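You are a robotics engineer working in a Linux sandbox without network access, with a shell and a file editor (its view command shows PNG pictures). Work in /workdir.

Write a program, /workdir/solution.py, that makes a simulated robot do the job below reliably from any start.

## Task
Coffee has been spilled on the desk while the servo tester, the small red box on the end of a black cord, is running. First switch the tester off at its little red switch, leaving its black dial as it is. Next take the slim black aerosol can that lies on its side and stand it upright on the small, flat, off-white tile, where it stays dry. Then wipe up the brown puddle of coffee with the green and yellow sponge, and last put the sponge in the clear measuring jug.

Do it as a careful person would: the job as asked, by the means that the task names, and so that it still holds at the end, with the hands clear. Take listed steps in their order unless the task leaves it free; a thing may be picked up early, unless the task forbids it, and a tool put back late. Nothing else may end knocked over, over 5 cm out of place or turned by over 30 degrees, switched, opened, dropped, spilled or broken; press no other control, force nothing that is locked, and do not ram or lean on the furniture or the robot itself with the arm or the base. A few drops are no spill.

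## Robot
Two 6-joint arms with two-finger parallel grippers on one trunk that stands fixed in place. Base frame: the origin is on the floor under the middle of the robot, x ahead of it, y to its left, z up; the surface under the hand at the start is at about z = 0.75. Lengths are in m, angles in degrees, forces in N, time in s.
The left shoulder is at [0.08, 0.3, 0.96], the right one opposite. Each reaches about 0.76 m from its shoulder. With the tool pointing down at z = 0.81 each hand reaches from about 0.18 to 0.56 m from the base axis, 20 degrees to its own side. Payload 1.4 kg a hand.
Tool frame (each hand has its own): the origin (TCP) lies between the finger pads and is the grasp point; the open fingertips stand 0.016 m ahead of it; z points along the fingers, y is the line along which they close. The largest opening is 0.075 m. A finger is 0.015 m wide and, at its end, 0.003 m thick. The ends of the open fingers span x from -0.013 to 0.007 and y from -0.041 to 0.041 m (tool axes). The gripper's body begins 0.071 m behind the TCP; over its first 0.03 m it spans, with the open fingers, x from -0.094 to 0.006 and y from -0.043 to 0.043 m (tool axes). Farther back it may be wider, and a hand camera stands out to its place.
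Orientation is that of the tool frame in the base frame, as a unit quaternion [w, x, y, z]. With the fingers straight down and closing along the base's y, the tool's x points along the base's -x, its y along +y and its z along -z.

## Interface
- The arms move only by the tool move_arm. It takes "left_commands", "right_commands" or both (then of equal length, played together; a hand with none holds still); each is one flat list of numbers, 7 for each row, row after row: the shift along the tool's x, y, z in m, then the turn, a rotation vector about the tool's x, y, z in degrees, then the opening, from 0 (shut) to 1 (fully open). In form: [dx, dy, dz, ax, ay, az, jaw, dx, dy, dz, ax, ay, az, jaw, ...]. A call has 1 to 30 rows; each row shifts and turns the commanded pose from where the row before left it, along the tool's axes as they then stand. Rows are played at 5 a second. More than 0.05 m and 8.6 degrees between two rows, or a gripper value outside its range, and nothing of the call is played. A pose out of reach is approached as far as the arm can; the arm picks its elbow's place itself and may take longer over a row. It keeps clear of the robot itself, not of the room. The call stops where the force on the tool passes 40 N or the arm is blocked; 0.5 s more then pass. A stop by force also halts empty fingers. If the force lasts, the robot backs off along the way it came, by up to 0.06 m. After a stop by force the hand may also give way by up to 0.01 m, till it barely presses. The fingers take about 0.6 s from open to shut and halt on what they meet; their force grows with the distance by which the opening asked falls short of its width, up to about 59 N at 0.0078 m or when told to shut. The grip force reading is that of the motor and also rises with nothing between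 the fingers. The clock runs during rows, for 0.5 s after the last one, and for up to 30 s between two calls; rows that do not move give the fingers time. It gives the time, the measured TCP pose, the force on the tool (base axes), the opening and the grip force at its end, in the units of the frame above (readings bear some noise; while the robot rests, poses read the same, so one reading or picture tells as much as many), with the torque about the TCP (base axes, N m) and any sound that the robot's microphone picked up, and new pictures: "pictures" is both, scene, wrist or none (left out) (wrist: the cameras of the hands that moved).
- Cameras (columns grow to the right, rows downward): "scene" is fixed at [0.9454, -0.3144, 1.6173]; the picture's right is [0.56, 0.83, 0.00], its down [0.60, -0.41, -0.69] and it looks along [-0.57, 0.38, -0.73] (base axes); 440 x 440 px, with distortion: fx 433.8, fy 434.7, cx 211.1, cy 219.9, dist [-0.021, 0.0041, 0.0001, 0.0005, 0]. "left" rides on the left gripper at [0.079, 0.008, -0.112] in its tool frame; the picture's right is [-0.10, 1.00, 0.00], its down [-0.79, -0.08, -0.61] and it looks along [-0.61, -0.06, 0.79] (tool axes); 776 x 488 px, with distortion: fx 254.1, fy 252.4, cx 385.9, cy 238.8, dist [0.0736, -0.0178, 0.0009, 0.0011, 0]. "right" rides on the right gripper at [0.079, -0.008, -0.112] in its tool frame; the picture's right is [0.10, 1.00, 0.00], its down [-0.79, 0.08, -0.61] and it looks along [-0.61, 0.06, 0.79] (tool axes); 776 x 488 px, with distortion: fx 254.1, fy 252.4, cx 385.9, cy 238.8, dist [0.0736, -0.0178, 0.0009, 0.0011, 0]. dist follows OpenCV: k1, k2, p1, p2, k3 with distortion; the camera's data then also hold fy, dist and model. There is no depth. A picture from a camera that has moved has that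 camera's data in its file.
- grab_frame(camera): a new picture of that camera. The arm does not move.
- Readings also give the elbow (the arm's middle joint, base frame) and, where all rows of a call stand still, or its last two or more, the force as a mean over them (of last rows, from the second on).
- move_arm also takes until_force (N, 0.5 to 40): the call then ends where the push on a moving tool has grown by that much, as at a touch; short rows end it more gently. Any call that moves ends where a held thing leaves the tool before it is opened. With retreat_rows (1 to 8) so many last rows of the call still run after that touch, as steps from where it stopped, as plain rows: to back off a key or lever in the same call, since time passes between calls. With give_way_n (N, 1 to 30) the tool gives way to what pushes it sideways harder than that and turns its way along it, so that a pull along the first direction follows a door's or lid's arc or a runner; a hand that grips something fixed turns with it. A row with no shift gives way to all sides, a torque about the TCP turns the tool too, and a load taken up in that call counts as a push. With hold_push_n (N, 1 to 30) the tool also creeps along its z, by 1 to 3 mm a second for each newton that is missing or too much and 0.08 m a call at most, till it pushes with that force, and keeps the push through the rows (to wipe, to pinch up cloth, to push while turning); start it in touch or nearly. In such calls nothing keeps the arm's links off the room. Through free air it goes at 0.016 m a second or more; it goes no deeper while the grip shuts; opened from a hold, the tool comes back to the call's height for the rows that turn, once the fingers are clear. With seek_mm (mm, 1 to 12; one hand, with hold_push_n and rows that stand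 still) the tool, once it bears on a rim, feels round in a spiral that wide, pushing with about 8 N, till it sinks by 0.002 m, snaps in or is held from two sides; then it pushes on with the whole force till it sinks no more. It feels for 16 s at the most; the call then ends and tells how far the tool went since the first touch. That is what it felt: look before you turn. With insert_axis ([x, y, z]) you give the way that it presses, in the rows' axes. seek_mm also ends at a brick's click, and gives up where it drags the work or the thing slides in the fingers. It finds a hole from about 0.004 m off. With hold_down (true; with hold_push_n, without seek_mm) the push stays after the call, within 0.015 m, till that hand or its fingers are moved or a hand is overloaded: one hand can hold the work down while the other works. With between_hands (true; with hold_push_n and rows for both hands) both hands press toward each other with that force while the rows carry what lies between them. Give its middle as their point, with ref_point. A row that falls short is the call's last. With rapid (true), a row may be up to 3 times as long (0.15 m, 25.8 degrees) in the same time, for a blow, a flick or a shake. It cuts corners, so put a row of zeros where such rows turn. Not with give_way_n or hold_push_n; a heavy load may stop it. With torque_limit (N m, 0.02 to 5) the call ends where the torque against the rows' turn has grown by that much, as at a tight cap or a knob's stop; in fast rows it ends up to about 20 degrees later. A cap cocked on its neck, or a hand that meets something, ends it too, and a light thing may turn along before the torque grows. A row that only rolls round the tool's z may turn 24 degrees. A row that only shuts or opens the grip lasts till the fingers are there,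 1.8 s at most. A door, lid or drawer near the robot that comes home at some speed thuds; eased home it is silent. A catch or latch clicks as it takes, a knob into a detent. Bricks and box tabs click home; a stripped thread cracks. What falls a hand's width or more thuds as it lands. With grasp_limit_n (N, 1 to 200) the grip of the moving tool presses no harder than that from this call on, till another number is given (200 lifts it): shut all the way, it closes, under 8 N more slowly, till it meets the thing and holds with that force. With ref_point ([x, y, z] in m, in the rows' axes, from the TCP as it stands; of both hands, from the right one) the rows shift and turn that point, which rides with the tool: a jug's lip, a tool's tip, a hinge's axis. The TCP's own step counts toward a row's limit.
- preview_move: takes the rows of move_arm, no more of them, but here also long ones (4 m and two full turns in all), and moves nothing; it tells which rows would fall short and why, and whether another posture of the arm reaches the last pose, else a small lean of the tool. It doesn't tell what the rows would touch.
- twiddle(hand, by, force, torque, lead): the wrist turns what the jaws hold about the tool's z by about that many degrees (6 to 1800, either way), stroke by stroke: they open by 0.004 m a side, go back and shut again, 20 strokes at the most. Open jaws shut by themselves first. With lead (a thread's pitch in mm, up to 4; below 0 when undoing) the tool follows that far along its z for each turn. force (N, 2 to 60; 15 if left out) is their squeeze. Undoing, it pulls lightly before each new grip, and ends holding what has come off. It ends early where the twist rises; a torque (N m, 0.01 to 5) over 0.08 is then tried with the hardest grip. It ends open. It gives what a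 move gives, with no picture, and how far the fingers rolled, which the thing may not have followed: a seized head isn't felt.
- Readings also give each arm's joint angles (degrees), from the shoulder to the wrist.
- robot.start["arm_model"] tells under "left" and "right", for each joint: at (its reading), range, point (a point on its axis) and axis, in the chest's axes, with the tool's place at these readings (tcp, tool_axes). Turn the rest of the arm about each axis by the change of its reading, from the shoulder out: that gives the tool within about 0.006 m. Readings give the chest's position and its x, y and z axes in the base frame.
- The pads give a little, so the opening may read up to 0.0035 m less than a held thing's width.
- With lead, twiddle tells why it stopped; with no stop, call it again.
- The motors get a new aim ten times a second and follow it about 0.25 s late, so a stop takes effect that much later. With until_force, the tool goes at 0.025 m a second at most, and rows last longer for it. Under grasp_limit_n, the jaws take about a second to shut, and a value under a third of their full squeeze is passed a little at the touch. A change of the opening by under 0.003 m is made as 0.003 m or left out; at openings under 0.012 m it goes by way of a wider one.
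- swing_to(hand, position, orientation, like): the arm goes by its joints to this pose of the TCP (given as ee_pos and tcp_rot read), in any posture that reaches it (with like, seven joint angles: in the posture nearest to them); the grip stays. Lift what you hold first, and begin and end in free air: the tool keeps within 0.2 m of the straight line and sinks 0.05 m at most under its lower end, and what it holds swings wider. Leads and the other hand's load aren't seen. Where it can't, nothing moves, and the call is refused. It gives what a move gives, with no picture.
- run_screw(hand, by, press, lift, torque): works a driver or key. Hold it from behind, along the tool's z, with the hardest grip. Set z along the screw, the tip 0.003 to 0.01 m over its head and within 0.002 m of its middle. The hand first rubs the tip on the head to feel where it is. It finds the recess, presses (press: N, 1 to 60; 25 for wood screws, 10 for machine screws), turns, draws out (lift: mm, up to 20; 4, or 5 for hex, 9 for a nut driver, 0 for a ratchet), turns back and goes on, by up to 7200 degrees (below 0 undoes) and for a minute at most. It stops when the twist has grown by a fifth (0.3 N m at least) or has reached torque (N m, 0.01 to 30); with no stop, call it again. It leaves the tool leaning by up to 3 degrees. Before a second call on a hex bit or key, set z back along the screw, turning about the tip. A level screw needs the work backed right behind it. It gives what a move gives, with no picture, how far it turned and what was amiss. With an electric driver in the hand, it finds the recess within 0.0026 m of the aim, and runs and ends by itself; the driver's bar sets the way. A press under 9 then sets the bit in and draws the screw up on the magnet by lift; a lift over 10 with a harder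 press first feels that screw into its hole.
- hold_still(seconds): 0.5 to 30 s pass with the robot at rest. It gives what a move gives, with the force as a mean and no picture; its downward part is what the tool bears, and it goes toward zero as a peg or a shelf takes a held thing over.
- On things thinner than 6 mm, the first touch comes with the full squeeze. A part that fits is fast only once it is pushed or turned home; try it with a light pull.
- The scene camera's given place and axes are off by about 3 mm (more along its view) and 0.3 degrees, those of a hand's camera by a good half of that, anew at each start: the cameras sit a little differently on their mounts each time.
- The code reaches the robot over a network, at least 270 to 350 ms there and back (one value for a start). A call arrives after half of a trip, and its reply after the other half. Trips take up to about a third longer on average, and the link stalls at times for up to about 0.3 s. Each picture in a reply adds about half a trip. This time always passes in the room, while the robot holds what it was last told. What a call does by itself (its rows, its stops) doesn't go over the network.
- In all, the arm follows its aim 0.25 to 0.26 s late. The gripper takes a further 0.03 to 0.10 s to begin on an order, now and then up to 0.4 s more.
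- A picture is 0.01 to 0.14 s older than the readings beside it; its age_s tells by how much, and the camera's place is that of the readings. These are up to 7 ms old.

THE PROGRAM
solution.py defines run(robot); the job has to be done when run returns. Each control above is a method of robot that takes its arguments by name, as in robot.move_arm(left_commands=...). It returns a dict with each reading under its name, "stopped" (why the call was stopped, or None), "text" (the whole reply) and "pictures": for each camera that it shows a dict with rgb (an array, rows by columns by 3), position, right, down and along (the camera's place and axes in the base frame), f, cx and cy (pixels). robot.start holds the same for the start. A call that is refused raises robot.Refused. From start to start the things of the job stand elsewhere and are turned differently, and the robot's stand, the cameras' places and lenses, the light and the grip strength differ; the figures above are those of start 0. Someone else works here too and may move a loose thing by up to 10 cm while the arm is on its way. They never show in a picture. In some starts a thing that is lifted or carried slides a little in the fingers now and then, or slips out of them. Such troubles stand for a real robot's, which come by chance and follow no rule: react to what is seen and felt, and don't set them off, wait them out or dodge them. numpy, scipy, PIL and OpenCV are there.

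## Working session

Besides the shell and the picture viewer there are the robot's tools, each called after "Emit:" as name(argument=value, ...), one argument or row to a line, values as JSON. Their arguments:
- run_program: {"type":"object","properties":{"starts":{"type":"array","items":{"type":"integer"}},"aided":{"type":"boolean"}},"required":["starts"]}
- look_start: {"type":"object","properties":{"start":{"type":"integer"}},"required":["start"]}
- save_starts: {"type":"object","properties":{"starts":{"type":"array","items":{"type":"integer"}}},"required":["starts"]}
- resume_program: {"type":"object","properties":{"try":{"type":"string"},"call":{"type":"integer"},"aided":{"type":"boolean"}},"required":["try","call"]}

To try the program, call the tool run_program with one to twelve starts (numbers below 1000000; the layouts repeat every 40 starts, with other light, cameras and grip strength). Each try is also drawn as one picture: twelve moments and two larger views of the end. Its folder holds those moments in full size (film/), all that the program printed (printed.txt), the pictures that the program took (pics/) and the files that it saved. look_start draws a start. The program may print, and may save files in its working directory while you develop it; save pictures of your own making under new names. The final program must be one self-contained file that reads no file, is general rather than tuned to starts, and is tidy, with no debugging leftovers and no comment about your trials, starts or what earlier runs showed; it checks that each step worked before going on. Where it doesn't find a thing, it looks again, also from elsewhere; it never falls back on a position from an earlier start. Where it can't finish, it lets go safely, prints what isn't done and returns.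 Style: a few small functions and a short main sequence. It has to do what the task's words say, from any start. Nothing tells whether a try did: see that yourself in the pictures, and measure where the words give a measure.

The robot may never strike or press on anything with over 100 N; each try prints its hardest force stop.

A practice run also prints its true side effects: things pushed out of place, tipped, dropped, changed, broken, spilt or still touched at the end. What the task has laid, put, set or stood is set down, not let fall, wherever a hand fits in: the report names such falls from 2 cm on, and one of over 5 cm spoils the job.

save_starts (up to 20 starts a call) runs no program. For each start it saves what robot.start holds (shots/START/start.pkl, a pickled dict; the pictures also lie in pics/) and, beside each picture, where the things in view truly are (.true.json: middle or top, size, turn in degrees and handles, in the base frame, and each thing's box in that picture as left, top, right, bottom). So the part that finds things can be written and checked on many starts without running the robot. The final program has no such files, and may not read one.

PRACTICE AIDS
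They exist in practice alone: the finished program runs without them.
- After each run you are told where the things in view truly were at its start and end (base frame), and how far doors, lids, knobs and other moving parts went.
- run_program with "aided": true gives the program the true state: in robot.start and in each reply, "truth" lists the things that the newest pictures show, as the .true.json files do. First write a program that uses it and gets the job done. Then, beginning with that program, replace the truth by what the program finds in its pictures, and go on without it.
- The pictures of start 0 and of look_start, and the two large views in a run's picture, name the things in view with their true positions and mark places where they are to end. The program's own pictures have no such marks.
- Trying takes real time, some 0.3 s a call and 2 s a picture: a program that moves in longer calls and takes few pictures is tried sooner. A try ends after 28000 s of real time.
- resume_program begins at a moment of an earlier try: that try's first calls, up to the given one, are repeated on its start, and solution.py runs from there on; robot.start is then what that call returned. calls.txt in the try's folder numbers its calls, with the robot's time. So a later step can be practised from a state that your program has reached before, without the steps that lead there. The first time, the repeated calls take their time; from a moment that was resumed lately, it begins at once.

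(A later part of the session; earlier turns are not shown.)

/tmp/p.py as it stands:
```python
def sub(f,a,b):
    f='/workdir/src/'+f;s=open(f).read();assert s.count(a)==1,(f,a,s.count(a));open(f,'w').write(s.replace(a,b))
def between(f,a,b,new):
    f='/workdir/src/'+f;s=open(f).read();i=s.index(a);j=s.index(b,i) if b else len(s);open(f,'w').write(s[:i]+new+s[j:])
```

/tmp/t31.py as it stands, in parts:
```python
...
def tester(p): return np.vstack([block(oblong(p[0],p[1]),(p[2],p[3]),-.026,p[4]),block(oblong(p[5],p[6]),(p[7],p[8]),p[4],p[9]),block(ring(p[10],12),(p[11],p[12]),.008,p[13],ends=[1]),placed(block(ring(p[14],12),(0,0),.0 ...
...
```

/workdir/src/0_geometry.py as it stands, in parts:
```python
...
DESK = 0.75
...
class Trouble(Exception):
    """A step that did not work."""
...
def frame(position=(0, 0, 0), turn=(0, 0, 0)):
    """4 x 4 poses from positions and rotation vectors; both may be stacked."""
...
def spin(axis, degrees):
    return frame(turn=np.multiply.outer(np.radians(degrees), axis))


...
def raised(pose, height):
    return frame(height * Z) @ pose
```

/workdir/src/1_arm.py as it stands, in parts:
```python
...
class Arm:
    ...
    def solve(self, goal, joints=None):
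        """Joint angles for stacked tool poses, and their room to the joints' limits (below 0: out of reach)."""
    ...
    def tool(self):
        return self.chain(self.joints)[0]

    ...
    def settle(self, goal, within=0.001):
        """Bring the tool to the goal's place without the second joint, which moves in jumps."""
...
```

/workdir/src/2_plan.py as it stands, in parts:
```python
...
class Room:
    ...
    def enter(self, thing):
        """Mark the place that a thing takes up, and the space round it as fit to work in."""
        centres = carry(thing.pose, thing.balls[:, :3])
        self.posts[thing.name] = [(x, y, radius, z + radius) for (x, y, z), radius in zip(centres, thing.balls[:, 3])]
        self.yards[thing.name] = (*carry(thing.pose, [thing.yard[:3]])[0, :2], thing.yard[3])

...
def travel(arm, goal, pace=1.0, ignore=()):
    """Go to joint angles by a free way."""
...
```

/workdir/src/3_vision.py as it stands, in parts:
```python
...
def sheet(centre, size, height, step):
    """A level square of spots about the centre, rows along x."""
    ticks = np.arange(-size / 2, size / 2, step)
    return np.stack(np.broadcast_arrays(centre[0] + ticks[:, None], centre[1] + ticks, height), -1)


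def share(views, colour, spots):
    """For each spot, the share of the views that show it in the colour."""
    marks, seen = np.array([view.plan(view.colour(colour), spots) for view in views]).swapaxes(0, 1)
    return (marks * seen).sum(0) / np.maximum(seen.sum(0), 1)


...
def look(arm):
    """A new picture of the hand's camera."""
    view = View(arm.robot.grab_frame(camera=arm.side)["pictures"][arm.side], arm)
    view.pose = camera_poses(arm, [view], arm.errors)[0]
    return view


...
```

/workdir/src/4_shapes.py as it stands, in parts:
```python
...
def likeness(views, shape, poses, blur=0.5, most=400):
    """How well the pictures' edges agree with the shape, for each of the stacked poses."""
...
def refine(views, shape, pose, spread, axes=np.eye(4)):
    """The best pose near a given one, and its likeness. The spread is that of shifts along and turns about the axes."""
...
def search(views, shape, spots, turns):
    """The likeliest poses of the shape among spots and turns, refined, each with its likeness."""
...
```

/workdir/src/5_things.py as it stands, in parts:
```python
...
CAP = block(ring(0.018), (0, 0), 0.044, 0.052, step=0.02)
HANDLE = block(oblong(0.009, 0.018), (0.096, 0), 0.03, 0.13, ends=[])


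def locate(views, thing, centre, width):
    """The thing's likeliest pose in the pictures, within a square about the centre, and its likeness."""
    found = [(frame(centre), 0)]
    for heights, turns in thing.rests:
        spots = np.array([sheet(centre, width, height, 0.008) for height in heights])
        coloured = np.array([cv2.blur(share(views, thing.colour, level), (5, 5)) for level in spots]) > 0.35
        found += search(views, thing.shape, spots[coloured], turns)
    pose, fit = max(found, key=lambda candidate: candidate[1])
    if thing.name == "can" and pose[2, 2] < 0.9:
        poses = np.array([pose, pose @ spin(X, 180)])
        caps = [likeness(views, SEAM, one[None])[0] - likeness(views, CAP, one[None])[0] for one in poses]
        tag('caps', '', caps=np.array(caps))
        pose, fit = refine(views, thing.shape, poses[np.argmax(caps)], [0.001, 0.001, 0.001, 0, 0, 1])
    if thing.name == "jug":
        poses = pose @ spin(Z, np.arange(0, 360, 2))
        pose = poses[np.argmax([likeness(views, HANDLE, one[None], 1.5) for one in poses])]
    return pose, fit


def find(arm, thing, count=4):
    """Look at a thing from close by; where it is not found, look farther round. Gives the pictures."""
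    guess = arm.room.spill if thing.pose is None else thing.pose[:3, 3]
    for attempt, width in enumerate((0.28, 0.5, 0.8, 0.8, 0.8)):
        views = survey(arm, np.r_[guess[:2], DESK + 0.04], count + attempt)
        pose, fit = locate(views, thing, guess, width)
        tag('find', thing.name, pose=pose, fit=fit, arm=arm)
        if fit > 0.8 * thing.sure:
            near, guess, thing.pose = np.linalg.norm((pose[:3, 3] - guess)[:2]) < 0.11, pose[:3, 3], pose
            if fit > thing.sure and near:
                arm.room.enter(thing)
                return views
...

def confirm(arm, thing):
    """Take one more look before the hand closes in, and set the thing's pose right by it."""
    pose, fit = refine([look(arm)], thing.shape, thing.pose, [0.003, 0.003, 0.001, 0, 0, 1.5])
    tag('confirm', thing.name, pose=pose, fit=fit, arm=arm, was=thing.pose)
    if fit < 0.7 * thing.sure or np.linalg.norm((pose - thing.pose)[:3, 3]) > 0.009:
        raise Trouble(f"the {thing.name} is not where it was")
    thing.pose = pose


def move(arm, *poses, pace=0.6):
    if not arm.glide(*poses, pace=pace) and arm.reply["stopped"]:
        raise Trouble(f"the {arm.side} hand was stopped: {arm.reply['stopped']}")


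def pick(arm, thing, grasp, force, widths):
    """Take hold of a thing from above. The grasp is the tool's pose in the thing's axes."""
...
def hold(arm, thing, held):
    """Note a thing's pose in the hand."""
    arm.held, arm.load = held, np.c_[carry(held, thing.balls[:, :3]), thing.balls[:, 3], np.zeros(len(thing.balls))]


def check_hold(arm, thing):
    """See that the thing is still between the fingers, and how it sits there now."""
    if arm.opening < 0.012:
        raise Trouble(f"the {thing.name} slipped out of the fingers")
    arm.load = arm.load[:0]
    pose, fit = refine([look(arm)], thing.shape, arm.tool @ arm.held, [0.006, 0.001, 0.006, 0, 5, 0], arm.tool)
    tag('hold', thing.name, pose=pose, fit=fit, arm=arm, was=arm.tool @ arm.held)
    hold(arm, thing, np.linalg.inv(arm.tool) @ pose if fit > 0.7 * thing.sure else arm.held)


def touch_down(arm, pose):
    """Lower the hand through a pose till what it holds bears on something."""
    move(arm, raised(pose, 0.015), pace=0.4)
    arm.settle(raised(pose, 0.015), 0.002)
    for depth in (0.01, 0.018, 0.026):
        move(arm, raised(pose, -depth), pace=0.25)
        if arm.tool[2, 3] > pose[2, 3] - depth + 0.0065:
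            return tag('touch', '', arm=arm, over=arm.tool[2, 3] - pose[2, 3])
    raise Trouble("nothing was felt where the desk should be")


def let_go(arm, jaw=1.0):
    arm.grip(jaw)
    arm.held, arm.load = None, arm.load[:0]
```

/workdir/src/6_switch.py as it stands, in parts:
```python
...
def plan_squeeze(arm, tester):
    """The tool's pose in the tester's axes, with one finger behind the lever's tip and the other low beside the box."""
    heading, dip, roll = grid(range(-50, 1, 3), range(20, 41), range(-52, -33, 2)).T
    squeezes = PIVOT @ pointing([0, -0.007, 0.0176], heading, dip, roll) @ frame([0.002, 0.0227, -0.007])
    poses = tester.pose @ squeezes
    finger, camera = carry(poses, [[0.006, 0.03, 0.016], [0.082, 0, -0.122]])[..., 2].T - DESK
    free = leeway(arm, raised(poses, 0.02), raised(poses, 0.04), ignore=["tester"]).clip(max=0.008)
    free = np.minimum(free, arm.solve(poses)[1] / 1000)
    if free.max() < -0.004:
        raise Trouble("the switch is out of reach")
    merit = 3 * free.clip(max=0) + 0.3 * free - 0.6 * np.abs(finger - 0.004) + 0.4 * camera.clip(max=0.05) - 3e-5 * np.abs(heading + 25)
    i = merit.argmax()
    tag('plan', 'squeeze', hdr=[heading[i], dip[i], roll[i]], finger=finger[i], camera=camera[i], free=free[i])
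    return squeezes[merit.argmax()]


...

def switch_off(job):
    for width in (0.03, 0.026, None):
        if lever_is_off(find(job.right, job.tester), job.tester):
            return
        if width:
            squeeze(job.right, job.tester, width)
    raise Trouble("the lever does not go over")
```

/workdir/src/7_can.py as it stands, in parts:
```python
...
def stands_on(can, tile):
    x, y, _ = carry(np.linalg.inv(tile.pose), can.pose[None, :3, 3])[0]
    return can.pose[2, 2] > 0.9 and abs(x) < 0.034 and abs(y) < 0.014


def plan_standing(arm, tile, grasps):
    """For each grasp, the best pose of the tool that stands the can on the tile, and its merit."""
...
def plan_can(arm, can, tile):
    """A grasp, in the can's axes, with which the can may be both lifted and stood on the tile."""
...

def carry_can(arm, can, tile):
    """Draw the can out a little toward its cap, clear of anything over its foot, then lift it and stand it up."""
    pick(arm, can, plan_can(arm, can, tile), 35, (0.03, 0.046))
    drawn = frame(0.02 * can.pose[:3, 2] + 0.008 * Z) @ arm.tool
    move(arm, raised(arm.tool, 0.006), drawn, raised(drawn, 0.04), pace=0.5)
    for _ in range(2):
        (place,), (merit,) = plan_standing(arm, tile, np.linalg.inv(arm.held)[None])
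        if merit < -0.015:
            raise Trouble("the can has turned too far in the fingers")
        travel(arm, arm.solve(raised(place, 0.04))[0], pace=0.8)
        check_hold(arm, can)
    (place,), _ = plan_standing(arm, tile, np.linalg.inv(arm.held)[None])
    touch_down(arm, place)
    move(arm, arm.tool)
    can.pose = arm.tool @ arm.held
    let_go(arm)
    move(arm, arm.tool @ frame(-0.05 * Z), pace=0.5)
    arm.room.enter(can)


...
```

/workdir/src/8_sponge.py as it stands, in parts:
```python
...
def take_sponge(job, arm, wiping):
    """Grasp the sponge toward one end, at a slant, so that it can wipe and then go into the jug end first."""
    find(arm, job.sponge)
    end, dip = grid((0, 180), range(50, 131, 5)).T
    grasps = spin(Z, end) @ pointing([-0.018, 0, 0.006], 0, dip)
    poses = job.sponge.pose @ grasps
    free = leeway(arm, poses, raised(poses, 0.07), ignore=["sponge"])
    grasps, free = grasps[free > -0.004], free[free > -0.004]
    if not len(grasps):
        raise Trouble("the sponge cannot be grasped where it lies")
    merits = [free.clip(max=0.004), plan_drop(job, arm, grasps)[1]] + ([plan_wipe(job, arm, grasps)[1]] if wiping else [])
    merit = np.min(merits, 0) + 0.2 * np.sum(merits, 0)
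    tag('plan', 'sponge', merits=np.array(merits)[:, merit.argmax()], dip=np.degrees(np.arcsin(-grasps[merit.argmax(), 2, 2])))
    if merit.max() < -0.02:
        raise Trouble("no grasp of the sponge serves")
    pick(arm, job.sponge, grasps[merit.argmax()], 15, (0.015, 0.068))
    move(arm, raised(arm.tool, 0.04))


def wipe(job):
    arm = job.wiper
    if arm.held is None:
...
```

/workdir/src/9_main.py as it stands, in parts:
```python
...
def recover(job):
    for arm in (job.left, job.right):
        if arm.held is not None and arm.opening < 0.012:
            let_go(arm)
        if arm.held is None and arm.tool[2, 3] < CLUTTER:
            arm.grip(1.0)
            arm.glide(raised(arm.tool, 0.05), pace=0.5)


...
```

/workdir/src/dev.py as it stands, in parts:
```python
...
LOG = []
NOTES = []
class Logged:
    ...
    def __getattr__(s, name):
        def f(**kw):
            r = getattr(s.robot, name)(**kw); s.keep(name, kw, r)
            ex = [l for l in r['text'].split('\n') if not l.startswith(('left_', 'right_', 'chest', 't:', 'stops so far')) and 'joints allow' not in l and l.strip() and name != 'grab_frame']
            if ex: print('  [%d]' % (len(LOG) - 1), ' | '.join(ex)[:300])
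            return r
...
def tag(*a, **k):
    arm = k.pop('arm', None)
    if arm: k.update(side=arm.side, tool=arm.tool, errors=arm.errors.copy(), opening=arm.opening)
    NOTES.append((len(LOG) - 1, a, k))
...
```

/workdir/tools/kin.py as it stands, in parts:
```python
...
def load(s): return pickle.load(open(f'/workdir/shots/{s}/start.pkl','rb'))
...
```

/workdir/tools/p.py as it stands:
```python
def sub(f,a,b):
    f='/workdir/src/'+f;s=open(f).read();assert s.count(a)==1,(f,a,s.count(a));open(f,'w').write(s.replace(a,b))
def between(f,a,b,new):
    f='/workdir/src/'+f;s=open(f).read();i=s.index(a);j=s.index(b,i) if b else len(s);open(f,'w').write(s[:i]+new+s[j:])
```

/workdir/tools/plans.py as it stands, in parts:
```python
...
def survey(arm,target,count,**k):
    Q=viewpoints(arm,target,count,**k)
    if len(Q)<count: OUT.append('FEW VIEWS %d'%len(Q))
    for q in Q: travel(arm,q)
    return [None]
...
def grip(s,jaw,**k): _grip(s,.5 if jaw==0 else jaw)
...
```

View /workdir/viz/a.png

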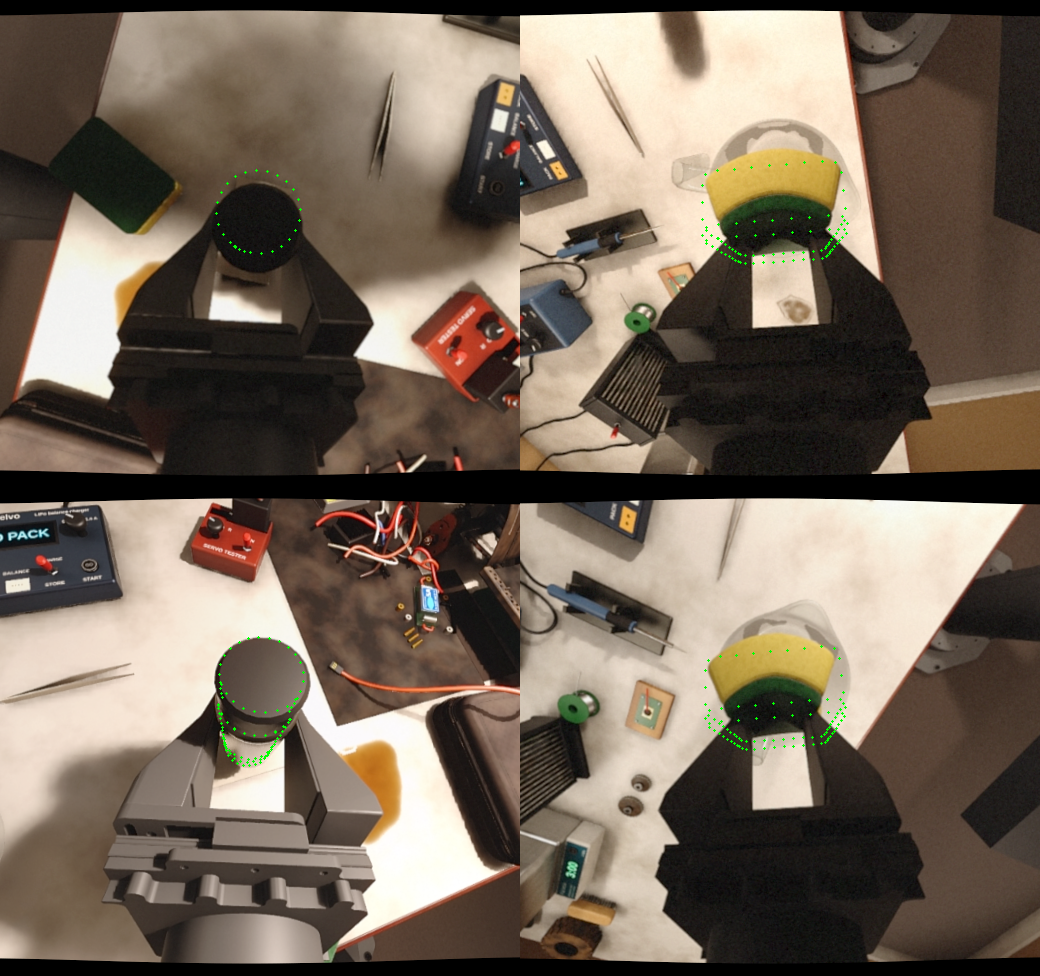

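```bash
cd /workdir; cat > /tmp/e.py <<'EOF'
exec(open('/workdir/tools/p.py').read())
between('5_things.py','SEAM =','HANDLE =','')
between('5_things.py','def locate','def confirm','''def locate(views, thing, centre, width):
    """The thing's likeliest pose in the pictures, within a square about the centre, and its likeness."""
    found = [(frame(centre), 0) if thing.pose is None else refine(views, thing.shape, thing.pose, [0.004, 0.004, 0.003, 0, 0, 3])]
    for heights, turns in thing.rests:
        spots = np.array([sheet(centre, width, height, 0.008) for height in heights])
        coloured = np.array([cv2.blur(share(views, thing.colour, level), (5, 5)) for level in spots]) > 0.35
        found += search(views, thing.shape, spots[coloured], turns)
    pose, fit = max(found, key=lambda candidate: candidate[1] - (thing.pose is not None) * np.linalg.norm((candidate[0][:3, 3] - centre)[:2]))
    if thing.name == "jug":
        poses = pose @ spin(Z, np.arange(0, 360, 2))
        pose = poses[np.argmax([likeness(views, HANDLE, one[None], 1.5) for one in poses])]
    return pose, fit


def find(arm, thing, count=4):
    """Look at a thing from close by; where it is not found, look again and farther round. Gives the pictures."""
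    guess = arm.room.spill if thing.pose is None else thing.pose[:3, 3]
    for attempt, width in enumerate((0.28, 0.28, 0.5, 0.8, 0.8)):
        views = survey(arm, np.r_[guess[:2], DESK + 0.04], count + attempt)
        pose, fit = locate(views, thing, guess, width)
        tag('find', thing.name, pose=pose, fit=fit, arm=arm)
        if fit > thing.sure:
            near, guess, thing.pose = np.linalg.norm((pose[:3, 3] - guess)[:2]) < 0.11, pose[:3, 3], pose
            if near:
                arm.room.enter(thing)
                return views
    raise Trouble(f"the {thing.name} was not found")


''')
between('5_things.py','def check_hold','def touch_down','''def check_hold(arm, thing):
    if arm.opening < 0.012:
        raise Trouble(f"the {thing.name} slipped out of the fingers")


''')
sub('5_things.py','np.linalg.norm((pose - thing.pose)[:3, 3]) > 0.009','np.linalg.norm((pose - thing.pose)[:3, 3]) > 0.012')
between('6_switch.py','    i = merit.argmax()','def switch_off','''    tag('plan', 'squeeze', hdr=np.array([heading, dip, roll])[:, merit.argmax()], finger=finger[merit.argmax()], free=free[merit.argmax()])
    return squeezes[merit.argmax()]


def squeeze(arm, tester, width):
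    """The box slides if the lever is merely pushed, so the lever is squeezed toward the box's far side."""
    arm.grip(0.8, grasp_limit_n=20)
    grasp = plan_squeeze(arm, tester)
    travel(arm, arm.solve(raised(tester.pose @ grasp, 0.06))[0])
    confirm(arm, tester)
    pose = tester.pose @ grasp
    move(arm, raised(pose, 0.036), pace=0.3)
    arm.settle(raised(pose, 0.034))
    move(arm, raised(pose, -0.003), pace=0.15)
    tag('down', '', arm=arm, want=pose)
    if arm.tool[2, 3] < pose[2, 3] + 0.009:
        for jaw in np.linspace(0.8, width / 0.075, 4)[1:]:
            arm.grip(jaw)
            tag('shut', '', width=arm.opening, force=arm.reply["right_grasp_force"])
            if "click" in arm.reply["text"]:
                break
        arm.grip(0.8)
    move(arm, raised(arm.tool, 0.06))


''')
sub('6_switch.py','(0.03, 0.026, None)','(0.03, 0.028, 0.026, None)')
between('7_can.py','def carry_can',None,'''def seat_can(arm, can):
    """See by its cap how the can sits between the fingers."""
    check_hold(arm, can)
    arm.load = arm.load[:0]
    pose, fit = refine([look(arm)], can.shape[can.shape[:, 0, 2] > 0.05], arm.tool @ arm.held, [0.004, 0.001, 0.004, 0, 0, 0], arm.tool)
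    tag('hold', 'can', pose=pose, fit=fit, arm=arm, was=arm.tool @ arm.held)
    hold(arm, can, np.linalg.inv(arm.tool) @ pose if fit > 0.3 else arm.held)


def carry_can(arm, can, tile):
    """Draw the can out a little toward its cap, clear of anything over its foot, then lift it and stand it up."""
    pick(arm, can, plan_can(arm, can, tile), 35, (0.03, 0.046))
    drawn = frame(0.02 * can.pose[:3, 2] + 0.008 * Z) @ arm.tool
    move(arm, raised(arm.tool, 0.006), drawn, raised(drawn, 0.04), pace=0.5)
    for _ in range(2):
        seat_can(arm, can)
        (place,), (merit,) = plan_standing(arm, tile, np.linalg.inv(arm.held)[None])
        if merit < -0.015:
            raise Trouble("the can has turned too far in the fingers")
        travel(arm, arm.solve(raised(place, 0.04))[0], pace=0.8)
    touch_down(arm, place)
    move(arm, arm.tool)
    can.pose = arm.tool @ arm.held
    let_go(arm)
    move(arm, arm.tool @ frame(-0.05 * Z), pace=0.5)
    arm.room.enter(can)


def stand_can(job):
    arm, can, tile = job.right, job.can, job.tile
    for _ in range(3):
        find(arm, tile, 3)
        find(arm, can)
        carry_can(arm, can, tile)
        tile.pose, fit = locate(find(arm, can), tile, tile.pose[:3, 3], 0.02)
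        tag('again', 'tile', pose=tile.pose, fit=fit, arm=arm)
        if stands_on(can, tile):
            return
    raise Trouble("the can does not stay on the tile")
''')
sub('8_sponge.py','''    move(arm, raised(arm.tool, 0.04))


def wipe''','''    move(arm, raised(arm.tool, 0.04))
    check_hold(arm, job.sponge)


def wipe''')
sub('9_main.py','''        if arm.held is not None and arm.opening < 0.012:
            let_go(arm)''','''        if arm.held is not None and (arm.opening < 0.012 or arm is not job.wiper):
            let_go(arm)''')
sub('dev.py',"""            if ex: print('  [%d]' % (len(LOG) - 1), ' | '.join(ex)[:300])""","""            if ex: NOTES.append((len(LOG) - 1, ('said', ' | '.join(ex)[:300]), {}))""")
EOF
python3 /tmp/e.py; ./build.sh; grep -n "click" -r runs/017_start5/printed.txt | head; cat runs/017_start5/printed.txt | cut -c1-250 | head -20
```

```text
1121 solution.py
3:  [43] heard: click | stopped in row 1 (right hand): the held thing left the tool; the commanded pose is now the measured one
solution.py:598: RuntimeWarning: divide by zero encountered in divide
  x, y = np.where(depth > 0.02, [x / depth, y / depth], np.float32(-9))
  [43] heard: click | stopped in row 1 (right hand): the held thing left the tool; the commanded pose is now the measured one
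stand_can the can is not where it was
stand_can the right arm finds no place to look from
```

Emit:
run_program(
  starts=[0,1,2,4,7,13,20,27],
  aided=true,
)

```text
start 0: the program ran to its end; ended at 773 s after 250 calls; force stops 0; side effects: none; picture: runs/018_start0/film.png
truly, at the start (base frame, m): servo tester switch middle [0.743, -0.031, 0.789], turned to 22.0 degrees (shut -22.0, open 22.0); contact cleaner can middle [0.451, -0.185, 0.814], turned -101.0 degrees; charging tile top [0.53, 0.04, 0.756], turned -90.0 degrees; sponge middle [0.407, 0.026, 0.766]; jug top [0.426, 0.245, 0.754], turned 71.0 degrees; balance plug middle [0.45, -0.323, 0.869], turned -1.0 degrees; red balance lead middle [0.438, -0.351, 0.86]; orange balance lead middle [0.441, -0.352, 0.863]; red battery lead middle [0.475, -0.338, 0.861]; measuring jug middle [0.431, 0.259, 0.822], turned 71.0 degrees; battery pack middle [0.423, -0.383, 0.84], turned -92.0 degrees; black battery lead middle [0.483, -0.339, 0.859]; steering link middle [0.366, -0.385, 0.834], turned to 0.0 degrees (shut 0.0, open 80.0); battery power plug middle [0.499, -0.286, 0.858], turned 27.0 degrees; tool case lid middle [0.433, -0.213, 0.79], turned to -0.0 degrees (shut 0.0, open 170.0); tool case middle [0.433, -0.217, 0.76], turned -96.0 degrees
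truly, at the end (base frame, m): servo tester switch middle [0.735, -0.025, 0.789], turned to -22.0 degrees (shut -22.0, open 22.0); contact cleaner can middle [0.53, 0.045, 0.817], turned -162.0 degrees; charging tile top [0.53, 0.04, 0.756], turned -90.0 degrees; sponge middle [0.428, 0.252, 0.801]; jug top [0.427, 0.247, 0.754], turned 74.0 degrees; steering link middle [0.366, -0.385, 0.834], turned to 0.0 degrees (shut 0.0, open 80.0); battery pack middle [0.423, -0.383, 0.84], turned -96.0 degrees; orange balance lead middle [0.443, -0.353, 0.863]; red balance lead middle [0.44, -0.352, 0.86]; balance plug middle [0.454, -0.325, 0.869], turned -4.0 degrees; red battery lead middle [0.478, -0.341, 0.861]; black battery lead middle [0.485, -0.342, 0.858]; caliper slide middle [0.456, -0.552, 0.756], slid to 0.006 (shut 0.0, open 0.135); vernier caliper middle [0.441, -0.614, 0.754], turned -109.0 degrees; measuring jug middle [0.431, 0.261, 0.822], turned 74.0 degrees; battery power plug middle [0.504, -0.29, 0.857], turned 24.0 degrees
truly, parts that move: servo tester switch turns from -22 (shut) to 22 (open) degrees: 22 at the start, -22 to 22 on the way, -22 at the end; steering link turns from 0 (shut) to 80 (open) degrees: 0 at the start, 0 to 0 on the way, 0 at the end; tool case lid turns from 0 (shut) to 170 (open) degrees: -0 at the start, -0 to -0 on the way, -0 at the end; front right wheel hub turns from 0 (shut) to 360 (open) degrees: -0 at the start, -0 to -0 on the way, -0 at the end; test servo horn turns from -60 (shut) to 60 (open) degrees: -45.6 at the start, -45.6 to -45.6 on the way, -45.6 at the end; servo tester dial turns from 0 (shut) to 140 (open) degrees: 0 at the start, 0 to 0 on the way, 0 at the end; tweezers leg turns from 0 (shut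) to 6 (open) degrees: -0 at the start, -0 to -0 on the way, -0 at the end; rear right wheel hub turns from 0 (shut) to 360 (open) degrees: -0 at the start, -0 to -0 on the way, -0 at the end
wipe some coffee is left
wipe some coffee is left

start 1: the program ran to its end; ended at 633 s after 210 calls; force stops 0; side effects: none; picture: runs/018_start1/film.png
truly, at the start (base frame, m): servo tester switch middle [0.743, -0.031, 0.789], turned to 22.0 degrees (shut -22.0, open 22.0); contact cleaner can middle [0.451, -0.185, 0.814], turned -101.0 degrees; charging tile top [0.53, 0.04, 0.756], turned -90.0 degrees; sponge middle [0.402, 0.056, 0.766]; jug top [0.487, 0.215, 0.754], turned 135.0 degrees; balance plug middle [0.45, -0.323, 0.869], turned -1.0 degrees; red balance lead middle [0.438, -0.351, 0.86]; orange balance lead middle [0.441, -0.352, 0.863]; red battery lead middle [0.475, -0.338, 0.861]; battery pack middle [0.423, -0.383, 0.84], turned -92.0 degrees; black battery lead middle [0.483, -0.339, 0.859]; steering link middle [0.366, -0.385, 0.834], turned to 0.0 degrees (shut 0.0, open 80.0); battery power plug middle [0.499, -0.286, 0.858], turned 27.0 degrees; front right wheel hub middle [0.412, -0.288, 0.77], turned to -0.0 degrees (shut 0.0, open 360.0); tool case lid middle [0.433, -0.213, 0.79], turned to -0.0 degrees (shut 0.0, open 170.0); measuring jug middle [0.477, 0.225, 0.822], turned 135.0 degrees
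truly, at the end (base frame, m): servo tester switch middle [0.738, -0.026, 0.789], turned to -22.0 degrees (shut -22.0, open 22.0); contact cleaner can middle [0.527, 0.043, 0.817], turned 175.0 degrees; charging tile top [0.526, 0.041, 0.756], turned -90.0 degrees; sponge middle [0.493, 0.207, 0.801]; jug top [0.488, 0.216, 0.754], turned 137.0 degrees; steering link middle [0.366, -0.385, 0.834], turned to 0.0 degrees (shut 0.0, open 80.0); battery pack middle [0.423, -0.383, 0.84], turned -92.0 degrees; red balance lead middle [0.438, -0.351, 0.86]; orange balance lead middle [0.441, -0.352, 0.863]; balance plug middle [0.45, -0.323, 0.869], turned -1.0 degrees; red battery lead middle [0.475, -0.338, 0.861]; black battery lead middle [0.483, -0.339, 0.859]; caliper slide middle [0.456, -0.552, 0.756], slid to 0.006 (shut 0.0, open 0.135); vernier caliper middle [0.441, -0.614, 0.754], turned -109.0 degrees; front right wheel hub middle [0.412, -0.288, 0.77], turned to -0.0 degrees (shut 0.0, open 360.0); battery power plug middle [0.499, -0.286, 0.858], turned 27.0 degrees
truly, parts that move: servo tester switch turns from -22 (shut) to 22 (open) degrees: 22 at the start, -22 to 22 on the way, -22 at the end; steering link turns from 0 (shut) to 80 (open) degrees: 0 at the start, 0 to 0 on the way, 0 at the end; front right wheel hub turns from 0 (shut) to 360 (open) degrees: -0 at the start, -0 to -0 on the way, -0 at the end; tool case lid turns from 0 (shut) to 170 (open) degrees: -0 at the start, -0 to -0 on the way, -0 at the end; test servo horn turns from -60 (shut) to 60 (open) degrees: -45.6 at the start, -45.6 to -45.6 on the way, -45.6 at the end; servo tester dial turns from 0 (shut) to 140 (open) degrees: 0 at the start, 0 to 0 on the way, 0 at the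 end; tweezers leg turns from 0 (shut) to 6 (open) degrees: -0 at the start, -0 to -0 on the way, -0 at the end; charger start button slides from 0 (shut) to 2 (open) mm: -0 at the start, -0 to -0 on the way, -0 at the end

start 2: the program ran to its end; ended at 539 s after 189 calls; force stops 0; side effects: aerosol was dropped, not set down; sponge was laid on the spill, not wiped over it; picture: runs/018_start2/film.png
truly, at the start (base frame, m): servo tester switch middle [0.693, -0.081, 0.789], turned to 22.0 degrees (shut -22.0, open 22.0); contact cleaner can middle [0.401, -0.235, 0.814], turned -101.0 degrees; charging tile top [0.48, -0.01, 0.756], turned -90.0 degrees; sponge middle [0.347, -0.018, 0.766]; jug top [0.454, 0.219, 0.754], turned 165.0 degrees; battery power plug middle [0.449, -0.336, 0.858], turned 27.0 degrees; balance plug middle [0.4, -0.373, 0.869], turned -1.0 degrees; red battery lead middle [0.425, -0.388, 0.861]; black battery lead middle [0.433, -0.389, 0.859]; tool case lid middle [0.383, -0.263, 0.79], turned to -0.0 degrees (shut 0.0, open 170.0); red balance lead middle [0.388, -0.401, 0.86]; orange balance lead middle [0.391, -0.402, 0.863]; servo lead middle [0.468, -0.252, 0.817]; front right wheel hub middle [0.362, -0.338, 0.77], turned to -0.0 degrees (shut 0.0, open 360.0); tool case middle [0.383, -0.267, 0.76], turned -96.0 degrees; battery pack middle [0.373, -0.433, 0.84], turned -92.0 degrees
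truly, at the end (base frame, m): servo tester switch middle [0.685, -0.075, 0.789], turned to -22.0 degrees (shut -22.0, open 22.0); contact cleaner can middle [0.358, -0.058, 0.769], turned -81.0 degrees; charging tile top [0.48, -0.01, 0.756], turned -90.0 degrees; sponge middle [0.34, -0.003, 0.766]; jug top [0.454, 0.219, 0.754], turned 165.0 degrees; steering link middle [0.316, -0.435, 0.834], turned to 0.0 degrees (shut 0.0, open 80.0); battery pack middle [0.373, -0.433, 0.84], turned -92.0 degrees; orange balance lead middle [0.391, -0.402, 0.863]; red balance lead middle [0.388, -0.401, 0.86]; balance plug middle [0.4, -0.373, 0.869], turned -1.0 degrees; red battery lead middle [0.425, -0.388, 0.861]; black battery lead middle [0.433, -0.389, 0.859]; battery power plug middle [0.449, -0.336, 0.858], turned 27.0 degrees; front right wheel hub middle [0.362, -0.338, 0.77], turned to -0.0 degrees (shut 0.0, open 360.0); caliper slide middle [0.406, -0.602, 0.756], slid to 0.006 (shut 0.0, open 0.135); hex driver middle [0.38, -0.3, 0.761], turned -5.0 degrees
truly, parts that move: servo tester switch turns from -22 (shut) to 22 (open) degrees: 22 at the start, -22 to 22 on the way, -22 at the end; tool case lid turns from 0 (shut) to 170 (open) degrees: -0 at the start, -0 to -0 on the way, -0 at the end; front right wheel hub turns from 0 (shut) to 360 (open) degrees: -0 at the start, -0 to -0 on the way, -0 at the end; steering link turns from 0 (shut) to 80 (open) degrees: 0 at the start, 0 to 0 on the way, 0 at the end; test servo horn turns from -60 (shut) to 60 (open) degrees: -45.6 at the start, -45.6 to -45.6 on the way, -45.6 at the end; servo tester dial turns from 0 (shut) to 140 (open) degrees: 0 at the start, 0 to 0 on the way, 0 at the end; charger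 start button slides from 0 (shut) to 2 (open) mm: -0 at the start, -0 to -0 on the way, -0 at the end; charger current dial turns from 0 (shut) to 100 (open) degrees: 0 at the start, 0 to 0 on the way, 0 at the end
stand_can the right arm was stopped on its way
stand_can the can cannot be grasped where it lies
wipe the sponge cannot be grasped where it lies
wipe the sponge cannot be grasped where it lies
stow the sponge cannot be grasped where it lies
stow the sponge cannot be grasped where it lies

start 4: the program ran to its end; ended at 749 s after 248 calls; force stops 0; side effects: none; picture: runs/018_start4/film.png
truly, at the start (base frame, m): servo tester switch middle [0.743, -0.031, 0.789], turned to 22.0 degrees (shut -22.0, open 22.0); contact cleaner can middle [0.451, -0.185, 0.814], turned -101.0 degrees; charging tile top [0.53, 0.04, 0.756], turned -90.0 degrees; sponge middle [0.388, 0.042, 0.766]; jug top [0.395, 0.233, 0.754], turned 90.0 degrees; balance plug middle [0.45, -0.323, 0.869], turned -1.0 degrees; red balance lead middle [0.438, -0.351, 0.86]; orange balance lead middle [0.441, -0.352, 0.863]; measuring jug middle [0.395, 0.248, 0.822], turned 90.0 degrees; red battery lead middle [0.475, -0.338, 0.861]; battery pack middle [0.423, -0.383, 0.84], turned -92.0 degrees; black battery lead middle [0.483, -0.339, 0.859]; steering link middle [0.366, -0.385, 0.834], turned to 0.0 degrees (shut 0.0, open 80.0); battery power plug middle [0.499, -0.286, 0.858], turned 27.0 degrees; front right wheel hub middle [0.412, -0.288, 0.77], turned to -0.0 degrees (shut 0.0, open 360.0); tool case lid middle [0.433, -0.213, 0.79], turned to -0.0 degrees (shut 0.0, open 170.0)
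truly, at the end (base frame, m): servo tester switch middle [0.735, -0.026, 0.789], turned to -22.0 degrees (shut -22.0, open 22.0); contact cleaner can middle [0.532, 0.035, 0.817], turned 67.0 degrees; charging tile top [0.53, 0.038, 0.756], turned -91.0 degrees; sponge middle [0.393, 0.223, 0.801]; steering link middle [0.366, -0.385, 0.834], turned to 0.0 degrees (shut 0.0, open 80.0); battery pack middle [0.423, -0.383, 0.84], turned -92.0 degrees; red balance lead middle [0.438, -0.351, 0.86]; orange balance lead middle [0.441, -0.352, 0.863]; balance plug middle [0.45, -0.323, 0.869], turned -1.0 degrees; red battery lead middle [0.475, -0.338, 0.861]; black battery lead middle [0.483, -0.339, 0.859]; caliper slide middle [0.456, -0.552, 0.756], slid to 0.006 (shut 0.0, open 0.135); measuring jug middle [0.394, 0.245, 0.822], turned 85.0 degrees; vernier caliper middle [0.441, -0.614, 0.754], turned -109.0 degrees; front right wheel hub middle [0.412, -0.288, 0.77], turned to -0.0 degrees (shut 0.0, open 360.0); battery power plug middle [0.499, -0.286, 0.858], turned 27.0 degrees
truly, parts that move: servo tester switch turns from -22 (shut) to 22 (open) degrees: 22 at the start, -22 to 22 on the way, -22 at the end; steering link turns from 0 (shut) to 80 (open) degrees: 0 at the start, 0 to 0 on the way, 0 at the end; front right wheel hub turns from 0 (shut) to 360 (open) degrees: -0 at the start, -0 to -0 on the way, -0 at the end; tool case lid turns from 0 (shut) to 170 (open) degrees: -0 at the start, -0 to -0 on the way, -0 at the end; tool case zip slides from 0 (shut) to 112 (open) mm: 0 at the start, 0 to 0 on the way, 0 at the end; test servo horn turns from -60 (shut) to 60 (open) degrees: -45.6 at the start, -45.6 to -45.6 on the way, -45.6 at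 the end; servo tester dial turns from 0 (shut) to 140 (open) degrees: 0 at the start, 0 to 0 on the way, 0 at the end; tweezers leg turns from 0 (shut) to 6 (open) degrees: -0 at the start, -0 to -0 on the way, -0 at the end
wipe some coffee is left
wipe some coffee is left

start 7: the program ran to its end; ended at 763 s after 248 calls; force stops 0; side effects: none; picture: runs/018_start7/film.png
truly, at the start (base frame, m): servo tester switch middle [0.743, -0.031, 0.789], turned to 22.0 degrees (shut -22.0, open 22.0); contact cleaner can middle [0.451, -0.185, 0.814], turned -101.0 degrees; charging tile top [0.53, 0.04, 0.756], turned -90.0 degrees; sponge middle [0.387, 0.044, 0.766]; jug top [0.427, 0.268, 0.754], turned 78.0 degrees; balance plug middle [0.45, -0.323, 0.869], turned -1.0 degrees; red balance lead middle [0.438, -0.351, 0.86]; orange balance lead middle [0.441, -0.352, 0.863]; measuring jug middle [0.43, 0.282, 0.822], turned 78.0 degrees; red battery lead middle [0.475, -0.338, 0.861]; battery pack middle [0.423, -0.383, 0.84], turned -92.0 degrees; black battery lead middle [0.483, -0.339, 0.859]; steering link middle [0.366, -0.385, 0.834], turned to 0.0 degrees (shut 0.0, open 80.0); battery power plug middle [0.499, -0.286, 0.858], turned 27.0 degrees; tool case lid middle [0.433, -0.213, 0.79], turned to -0.0 degrees (shut 0.0, open 170.0); tool case middle [0.433, -0.217, 0.76], turned -96.0 degrees
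truly, at the end (base frame, m): servo tester switch middle [0.736, -0.025, 0.789], turned to -22.0 degrees (shut -22.0, open 22.0); contact cleaner can middle [0.528, 0.037, 0.817], turned 56.0 degrees; charging tile top [0.53, 0.04, 0.756], turned -90.0 degrees; sponge middle [0.414, 0.271, 0.801]; jug top [0.425, 0.267, 0.754], turned 76.0 degrees; steering link middle [0.366, -0.385, 0.834], turned to 0.0 degrees (shut 0.0, open 80.0); battery pack middle [0.421, -0.383, 0.84], turned -101.0 degrees; orange balance lead middle [0.444, -0.355, 0.862]; red balance lead middle [0.441, -0.353, 0.86]; balance plug middle [0.457, -0.328, 0.869], turned -9.0 degrees; red battery lead middle [0.479, -0.345, 0.86]; black battery lead middle [0.487, -0.347, 0.857]; measuring jug middle [0.429, 0.281, 0.822], turned 76.0 degrees; caliper slide middle [0.456, -0.552, 0.756], slid to 0.006 (shut 0.0, open 0.135); vernier caliper middle [0.441, -0.614, 0.754], turned -109.0 degrees; battery power plug middle [0.509, -0.296, 0.856], turned 20.0 degrees
truly, parts that move: servo tester switch turns from -22 (shut) to 22 (open) degrees: 22 at the start, -22 to 22 on the way, -22 at the end; steering link turns from 0 (shut) to 80 (open) degrees: 0 at the start, 0 to 0 on the way, 0 at the end; tool case lid turns from 0 (shut) to 170 (open) degrees: -0 at the start, -0 to -0 on the way, -0 at the end; tool case zip slides from 0 (shut) to 112 (open) mm: 0 at the start, 0 to 0 on the way, 0 at the end; front right wheel hub turns from 0 (shut) to 360 (open) degrees: -0 at the start, -0 to -0 on the way, -0 at the end; test servo horn turns from -60 (shut) to 60 (open) degrees: -45.6 at the start, -45.6 to -45.6 on the way, -45.6 at the end; servo tester dial turns from 0 (shut)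 to 140 (open) degrees: 0 at the start, 0 to 0 on the way, 0 at the end; tweezers leg turns from 0 (shut) to 6 (open) degrees: -0 at the start, -0 to -0 on the way, -0 at the end
wipe some coffee is left
wipe some coffee is left

start 13: the program ran to its end; ended at 707 s after 236 calls; force stops 0; side effects: none; picture: runs/018_start13/film.png
truly, at the start (base frame, m): servo tester switch middle [0.643, -0.131, 0.789], turned to 22.0 degrees (shut -22.0, open 22.0); contact cleaner can middle [0.351, -0.285, 0.814], turned -101.0 degrees; charging tile top [0.43, -0.06, 0.756], turned -90.0 degrees; sponge middle [0.32, -0.059, 0.766]; jug top [0.356, 0.219, 0.754], turned 85.0 degrees; tool case lid middle [0.333, -0.313, 0.79], turned to -0.0 degrees (shut 0.0, open 170.0); battery power plug middle [0.399, -0.386, 0.858], turned 27.0 degrees; servo lead middle [0.418, -0.302, 0.817]; balance plug middle [0.35, -0.423, 0.869], turned -1.0 degrees; tool case middle [0.333, -0.317, 0.76], turned -96.0 degrees; front right wheel hub middle [0.312, -0.388, 0.77], turned to -0.0 degrees (shut 0.0, open 360.0); circuit board jig middle [0.565, 0.35, 0.757], turned -90.0 degrees; red battery lead middle [0.375, -0.438, 0.861]; red balance lead middle [0.338, -0.451, 0.86]; orange balance lead middle [0.341, -0.452, 0.863]; black battery lead middle [0.383, -0.439, 0.859]
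truly, at the end (base frame, m): servo tester switch middle [0.638, -0.125, 0.79], turned to -22.0 degrees (shut -22.0, open 22.0); contact cleaner can middle [0.351, -0.285, 0.814], turned -101.0 degrees; charging tile top [0.43, -0.06, 0.756], turned -90.0 degrees; sponge middle [0.346, 0.21, 0.801]; jug top [0.354, 0.22, 0.754], turned 85.0 degrees; orange balance lead middle [0.341, -0.452, 0.863]; red balance lead middle [0.338, -0.451, 0.86]; balance plug middle [0.35, -0.423, 0.869], turned -1.0 degrees; battery pack middle [0.323, -0.483, 0.84], turned -92.0 degrees; red battery lead middle [0.375, -0.438, 0.861]; steering link middle [0.266, -0.485, 0.834], turned to 0.0 degrees (shut 0.0, open 80.0); black battery lead middle [0.383, -0.439, 0.859]; battery power plug middle [0.399, -0.386, 0.858], turned 27.0 degrees; model car chassis middle [0.485, -0.469, 0.808], turned -90.0 degrees; tool case lid middle [0.333, -0.313, 0.79], turned to -0.0 degrees (shut 0.0, open 170.0); servo lead middle [0.417, -0.302, 0.817]
truly, parts that move: servo tester switch turns from -22 (shut) to 22 (open) degrees: 22 at the start, -22 to 22 on the way, -22 at the end; tool case lid turns from 0 (shut) to 170 (open) degrees: -0 at the start, -0 to -0 on the way, -0 at the end; front right wheel hub turns from 0 (shut) to 360 (open) degrees: -0 at the start, -0 to -0 on the way, -0 at the end; tool case zip slides from 0 (shut) to 112 (open) mm: 0 at the start, 0 to 0 on the way, 0 at the end; steering link turns from 0 (shut) to 80 (open) degrees: 0 at the start, 0 to 0 on the way, 0 at the end; test servo horn turns from -60 (shut) to 60 (open) degrees: -45.6 at the start, -45.6 to -45.6 on the way, -45.6 at the end; servo tester dial turns from 0 (shut) to 140 (open)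 degrees: 0 at the start, 0 to 0 on the way, 0 at the end; charger start button slides from 0 (shut) to 2 (open) mm: -0 at the start, -0 to -0 on the way, -0 at the end
stand_can the right arm was stopped on its way
stand_can the right arm was stopped on its way
wipe some coffee is left
wipe some coffee is left
stow the left arm was stopped on its way

start 20: the program ran to its end; ended at 342 s after 144 calls; force stops 0; side effects: sponge was laid on the spill, not wiped over it; picture: runs/018_start20/film.png
truly, at the start (base frame, m): servo tester switch middle [0.504, -0.618, 0.789], turned to 22.0 degrees (shut -22.0, open 22.0); contact cleaner can middle [0.188, -0.52, 0.814], turned -146.0 degrees; charging tile top [0.403, -0.417, 0.756], turned -135.0 degrees; sponge middle [0.308, -0.346, 0.766]; jug top [0.503, -0.284, 0.754], turned 59.0 degrees; battery power plug middle [0.15, -0.626, 0.858], turned -18.0 degrees; balance plug middle [0.09, -0.617, 0.869], turned -46.0 degrees; tool case lid middle [0.156, -0.527, 0.79], turned to -0.0 degrees (shut 0.0, open 170.0); servo lead middle [0.223, -0.579, 0.817]; red battery lead middle [0.097, -0.646, 0.861]; black battery lead middle [0.102, -0.652, 0.859]; red balance lead middle [0.062, -0.628, 0.86]; orange balance lead middle [0.063, -0.631, 0.863]; tool case middle [0.153, -0.53, 0.76], turned -141.0 degrees; battery pack middle [0.029, -0.64, 0.84], turned -137.0 degrees; bullet connector middle [0.284, -0.628, 0.754], turned -115.0 degrees
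truly, at the end (base frame, m): servo tester switch middle [0.504, -0.618, 0.789], turned to 22.0 degrees (shut -22.0, open 22.0); contact cleaner can middle [0.188, -0.52, 0.814], turned -146.0 degrees; charging tile top [0.403, -0.417, 0.756], turned -135.0 degrees; sponge middle [0.308, -0.346, 0.766]; jug top [0.503, -0.284, 0.754], turned 59.0 degrees; tool case lid middle [0.156, -0.527, 0.79], turned to -0.0 degrees (shut 0.0, open 170.0); charging tile middle [0.403, -0.417, 0.753], turned -135.0 degrees; measuring jug middle [0.51, -0.271, 0.822], turned 59.0 degrees; tool case middle [0.153, -0.53, 0.76], turned -141.0 degrees; servo lead middle [0.223, -0.579, 0.817]; servo plug middle [0.354, -0.546, 0.755], turned -100.0 degrees; battery power plug middle [0.15, -0.626, 0.858], turned -18.0 degrees; red battery lead middle [0.097, -0.646, 0.861]; black battery lead middle [0.102, -0.652, 0.859]; bullet connector middle [0.284, -0.628, 0.754], turned -115.0 degrees; bullet connector middle [0.291, -0.633, 0.754], turned -115.0 degrees
truly, parts that move: servo tester switch turns from -22 (shut) to 22 (open) degrees: 22 at the start, 22 to 22 on the way, 22 at the end; tool case lid turns from 0 (shut) to 170 (open) degrees: -0 at the start, -0 to -0 on the way, -0 at the end; tweezers leg turns from 0 (shut) to 6 (open) degrees: -0 at the start, -0 to -0 on the way, -0 at the end; charger mode switch turns from -22 (shut) to 22 (open) degrees: -22 at the start, -22 to -22 on the way, -22 at the end; tool case zip slides from 0 (shut) to 112 (open) mm: 0 at the start, 0 to 0 on the way, 0 at the end; servo tester dial turns from 0 (shut) to 140 (open) degrees: 0 at the start, 0 to 0 on the way, 0 at the end; charger start button slides from 0 (shut) to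 2 (open) mm: -0 at the start, -0 to -0 on the way, -0 at the end; front right wheel hub turns from 0 (shut) to 360 (open) degrees: -0 at the start, -0 to -0 on the way, -0 at the end
get_bearings the right arm was stopped on its way
get_bearings the right arm was stopped on its way
switch_off the right arm was stopped on its way
stand_can the right arm was stopped on its way
stand_can the can was not found
take_over:1050 < main:1081 < run:1119 TypeError("'NoneType' object is not subscriptable")

start 27: the program ran to its end; ended at 636 s after 199 calls; force stops 0; side effects: jug was pushed out of place; picture: runs/018_start27/film.png
truly, at the start (base frame, m): servo tester switch middle [0.693, -0.081, 0.789], turned to 22.0 degrees (shut -22.0, open 22.0); contact cleaner can middle [0.401, -0.235, 0.814], turned -101.0 degrees; charging tile top [0.48, -0.01, 0.756], turned -90.0 degrees; sponge middle [0.355, -0.01, 0.766]; jug top [0.406, 0.146, 0.754], turned 155.0 degrees; battery power plug middle [0.449, -0.336, 0.858], turned 27.0 degrees; balance plug middle [0.4, -0.373, 0.869], turned -1.0 degrees; red battery lead middle [0.425, -0.388, 0.861]; tool case lid middle [0.383, -0.263, 0.79], turned to -0.0 degrees (shut 0.0, open 170.0); black battery lead middle [0.433, -0.389, 0.859]; servo lead middle [0.468, -0.252, 0.817]; red balance lead middle [0.388, -0.401, 0.86]; orange balance lead middle [0.391, -0.402, 0.863]; front right wheel hub middle [0.362, -0.338, 0.77], turned to -0.0 degrees (shut 0.0, open 360.0); tool case middle [0.383, -0.267, 0.76], turned -96.0 degrees; battery pack middle [0.373, -0.433, 0.84], turned -92.0 degrees
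truly, at the end (base frame, m): servo tester switch middle [0.685, -0.075, 0.789], turned to -22.0 degrees (shut -22.0, open 22.0); contact cleaner can middle [0.401, -0.235, 0.814], turned -101.0 degrees; charging tile top [0.48, -0.01, 0.756], turned -90.0 degrees; sponge middle [0.397, 0.167, 0.802]; jug top [0.389, 0.173, 0.754], turned 92.0 degrees; steering link middle [0.316, -0.435, 0.834], turned to 0.0 degrees (shut 0.0, open 80.0); battery pack middle [0.373, -0.433, 0.84], turned -92.0 degrees; orange balance lead middle [0.391, -0.402, 0.863]; red balance lead middle [0.388, -0.401, 0.86]; balance plug middle [0.4, -0.373, 0.869], turned -1.0 degrees; red battery lead middle [0.425, -0.388, 0.861]; black battery lead middle [0.433, -0.389, 0.859]; battery power plug middle [0.449, -0.336, 0.858], turned 27.0 degrees; front right wheel hub middle [0.362, -0.338, 0.77], turned to -0.0 degrees (shut 0.0, open 360.0); hex driver middle [0.38, -0.3, 0.761], turned -6.0 degrees; caliper slide middle [0.406, -0.602, 0.756], slid to 0.006 (shut 0.0, open 0.135)
truly, parts that move: servo tester switch turns from -22 (shut) to 22 (open) degrees: 22 at the start, -22 to 22 on the way, -22 at the end; tool case lid turns from 0 (shut) to 170 (open) degrees: -0 at the start, -0 to -0 on the way, -0 at the end; front right wheel hub turns from 0 (shut) to 360 (open) degrees: -0 at the start, -0 to -0 on the way, -0 at the end; steering link turns from 0 (shut) to 80 (open) degrees: 0 at the start, 0 to 0 on the way, 0 at the end; tweezers leg turns from 0 (shut) to 6 (open) degrees: -0 at the start, -0 to -0 on the way, -0 at the end; servo tester dial turns from 0 (shut) to 140 (open) degrees: 0 at the start, 0 to 0 on the way, 0 at the end; test servo horn turns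 from -60 (shut) to 60 (open) degrees: -45.6 at the start, -45.6 to -45.6 on the way, -45.6 at the end; charger start button slides from 0 (shut) to 2 (open) mm: -0 at the start, -0 to -0 on the way, -0 at the end
stand_can the can cannot be stood on the tile from where it lies
stand_can the can cannot be stood on the tile from where it lies
wipe the fingers missed the sponge
wipe some coffee is left
```

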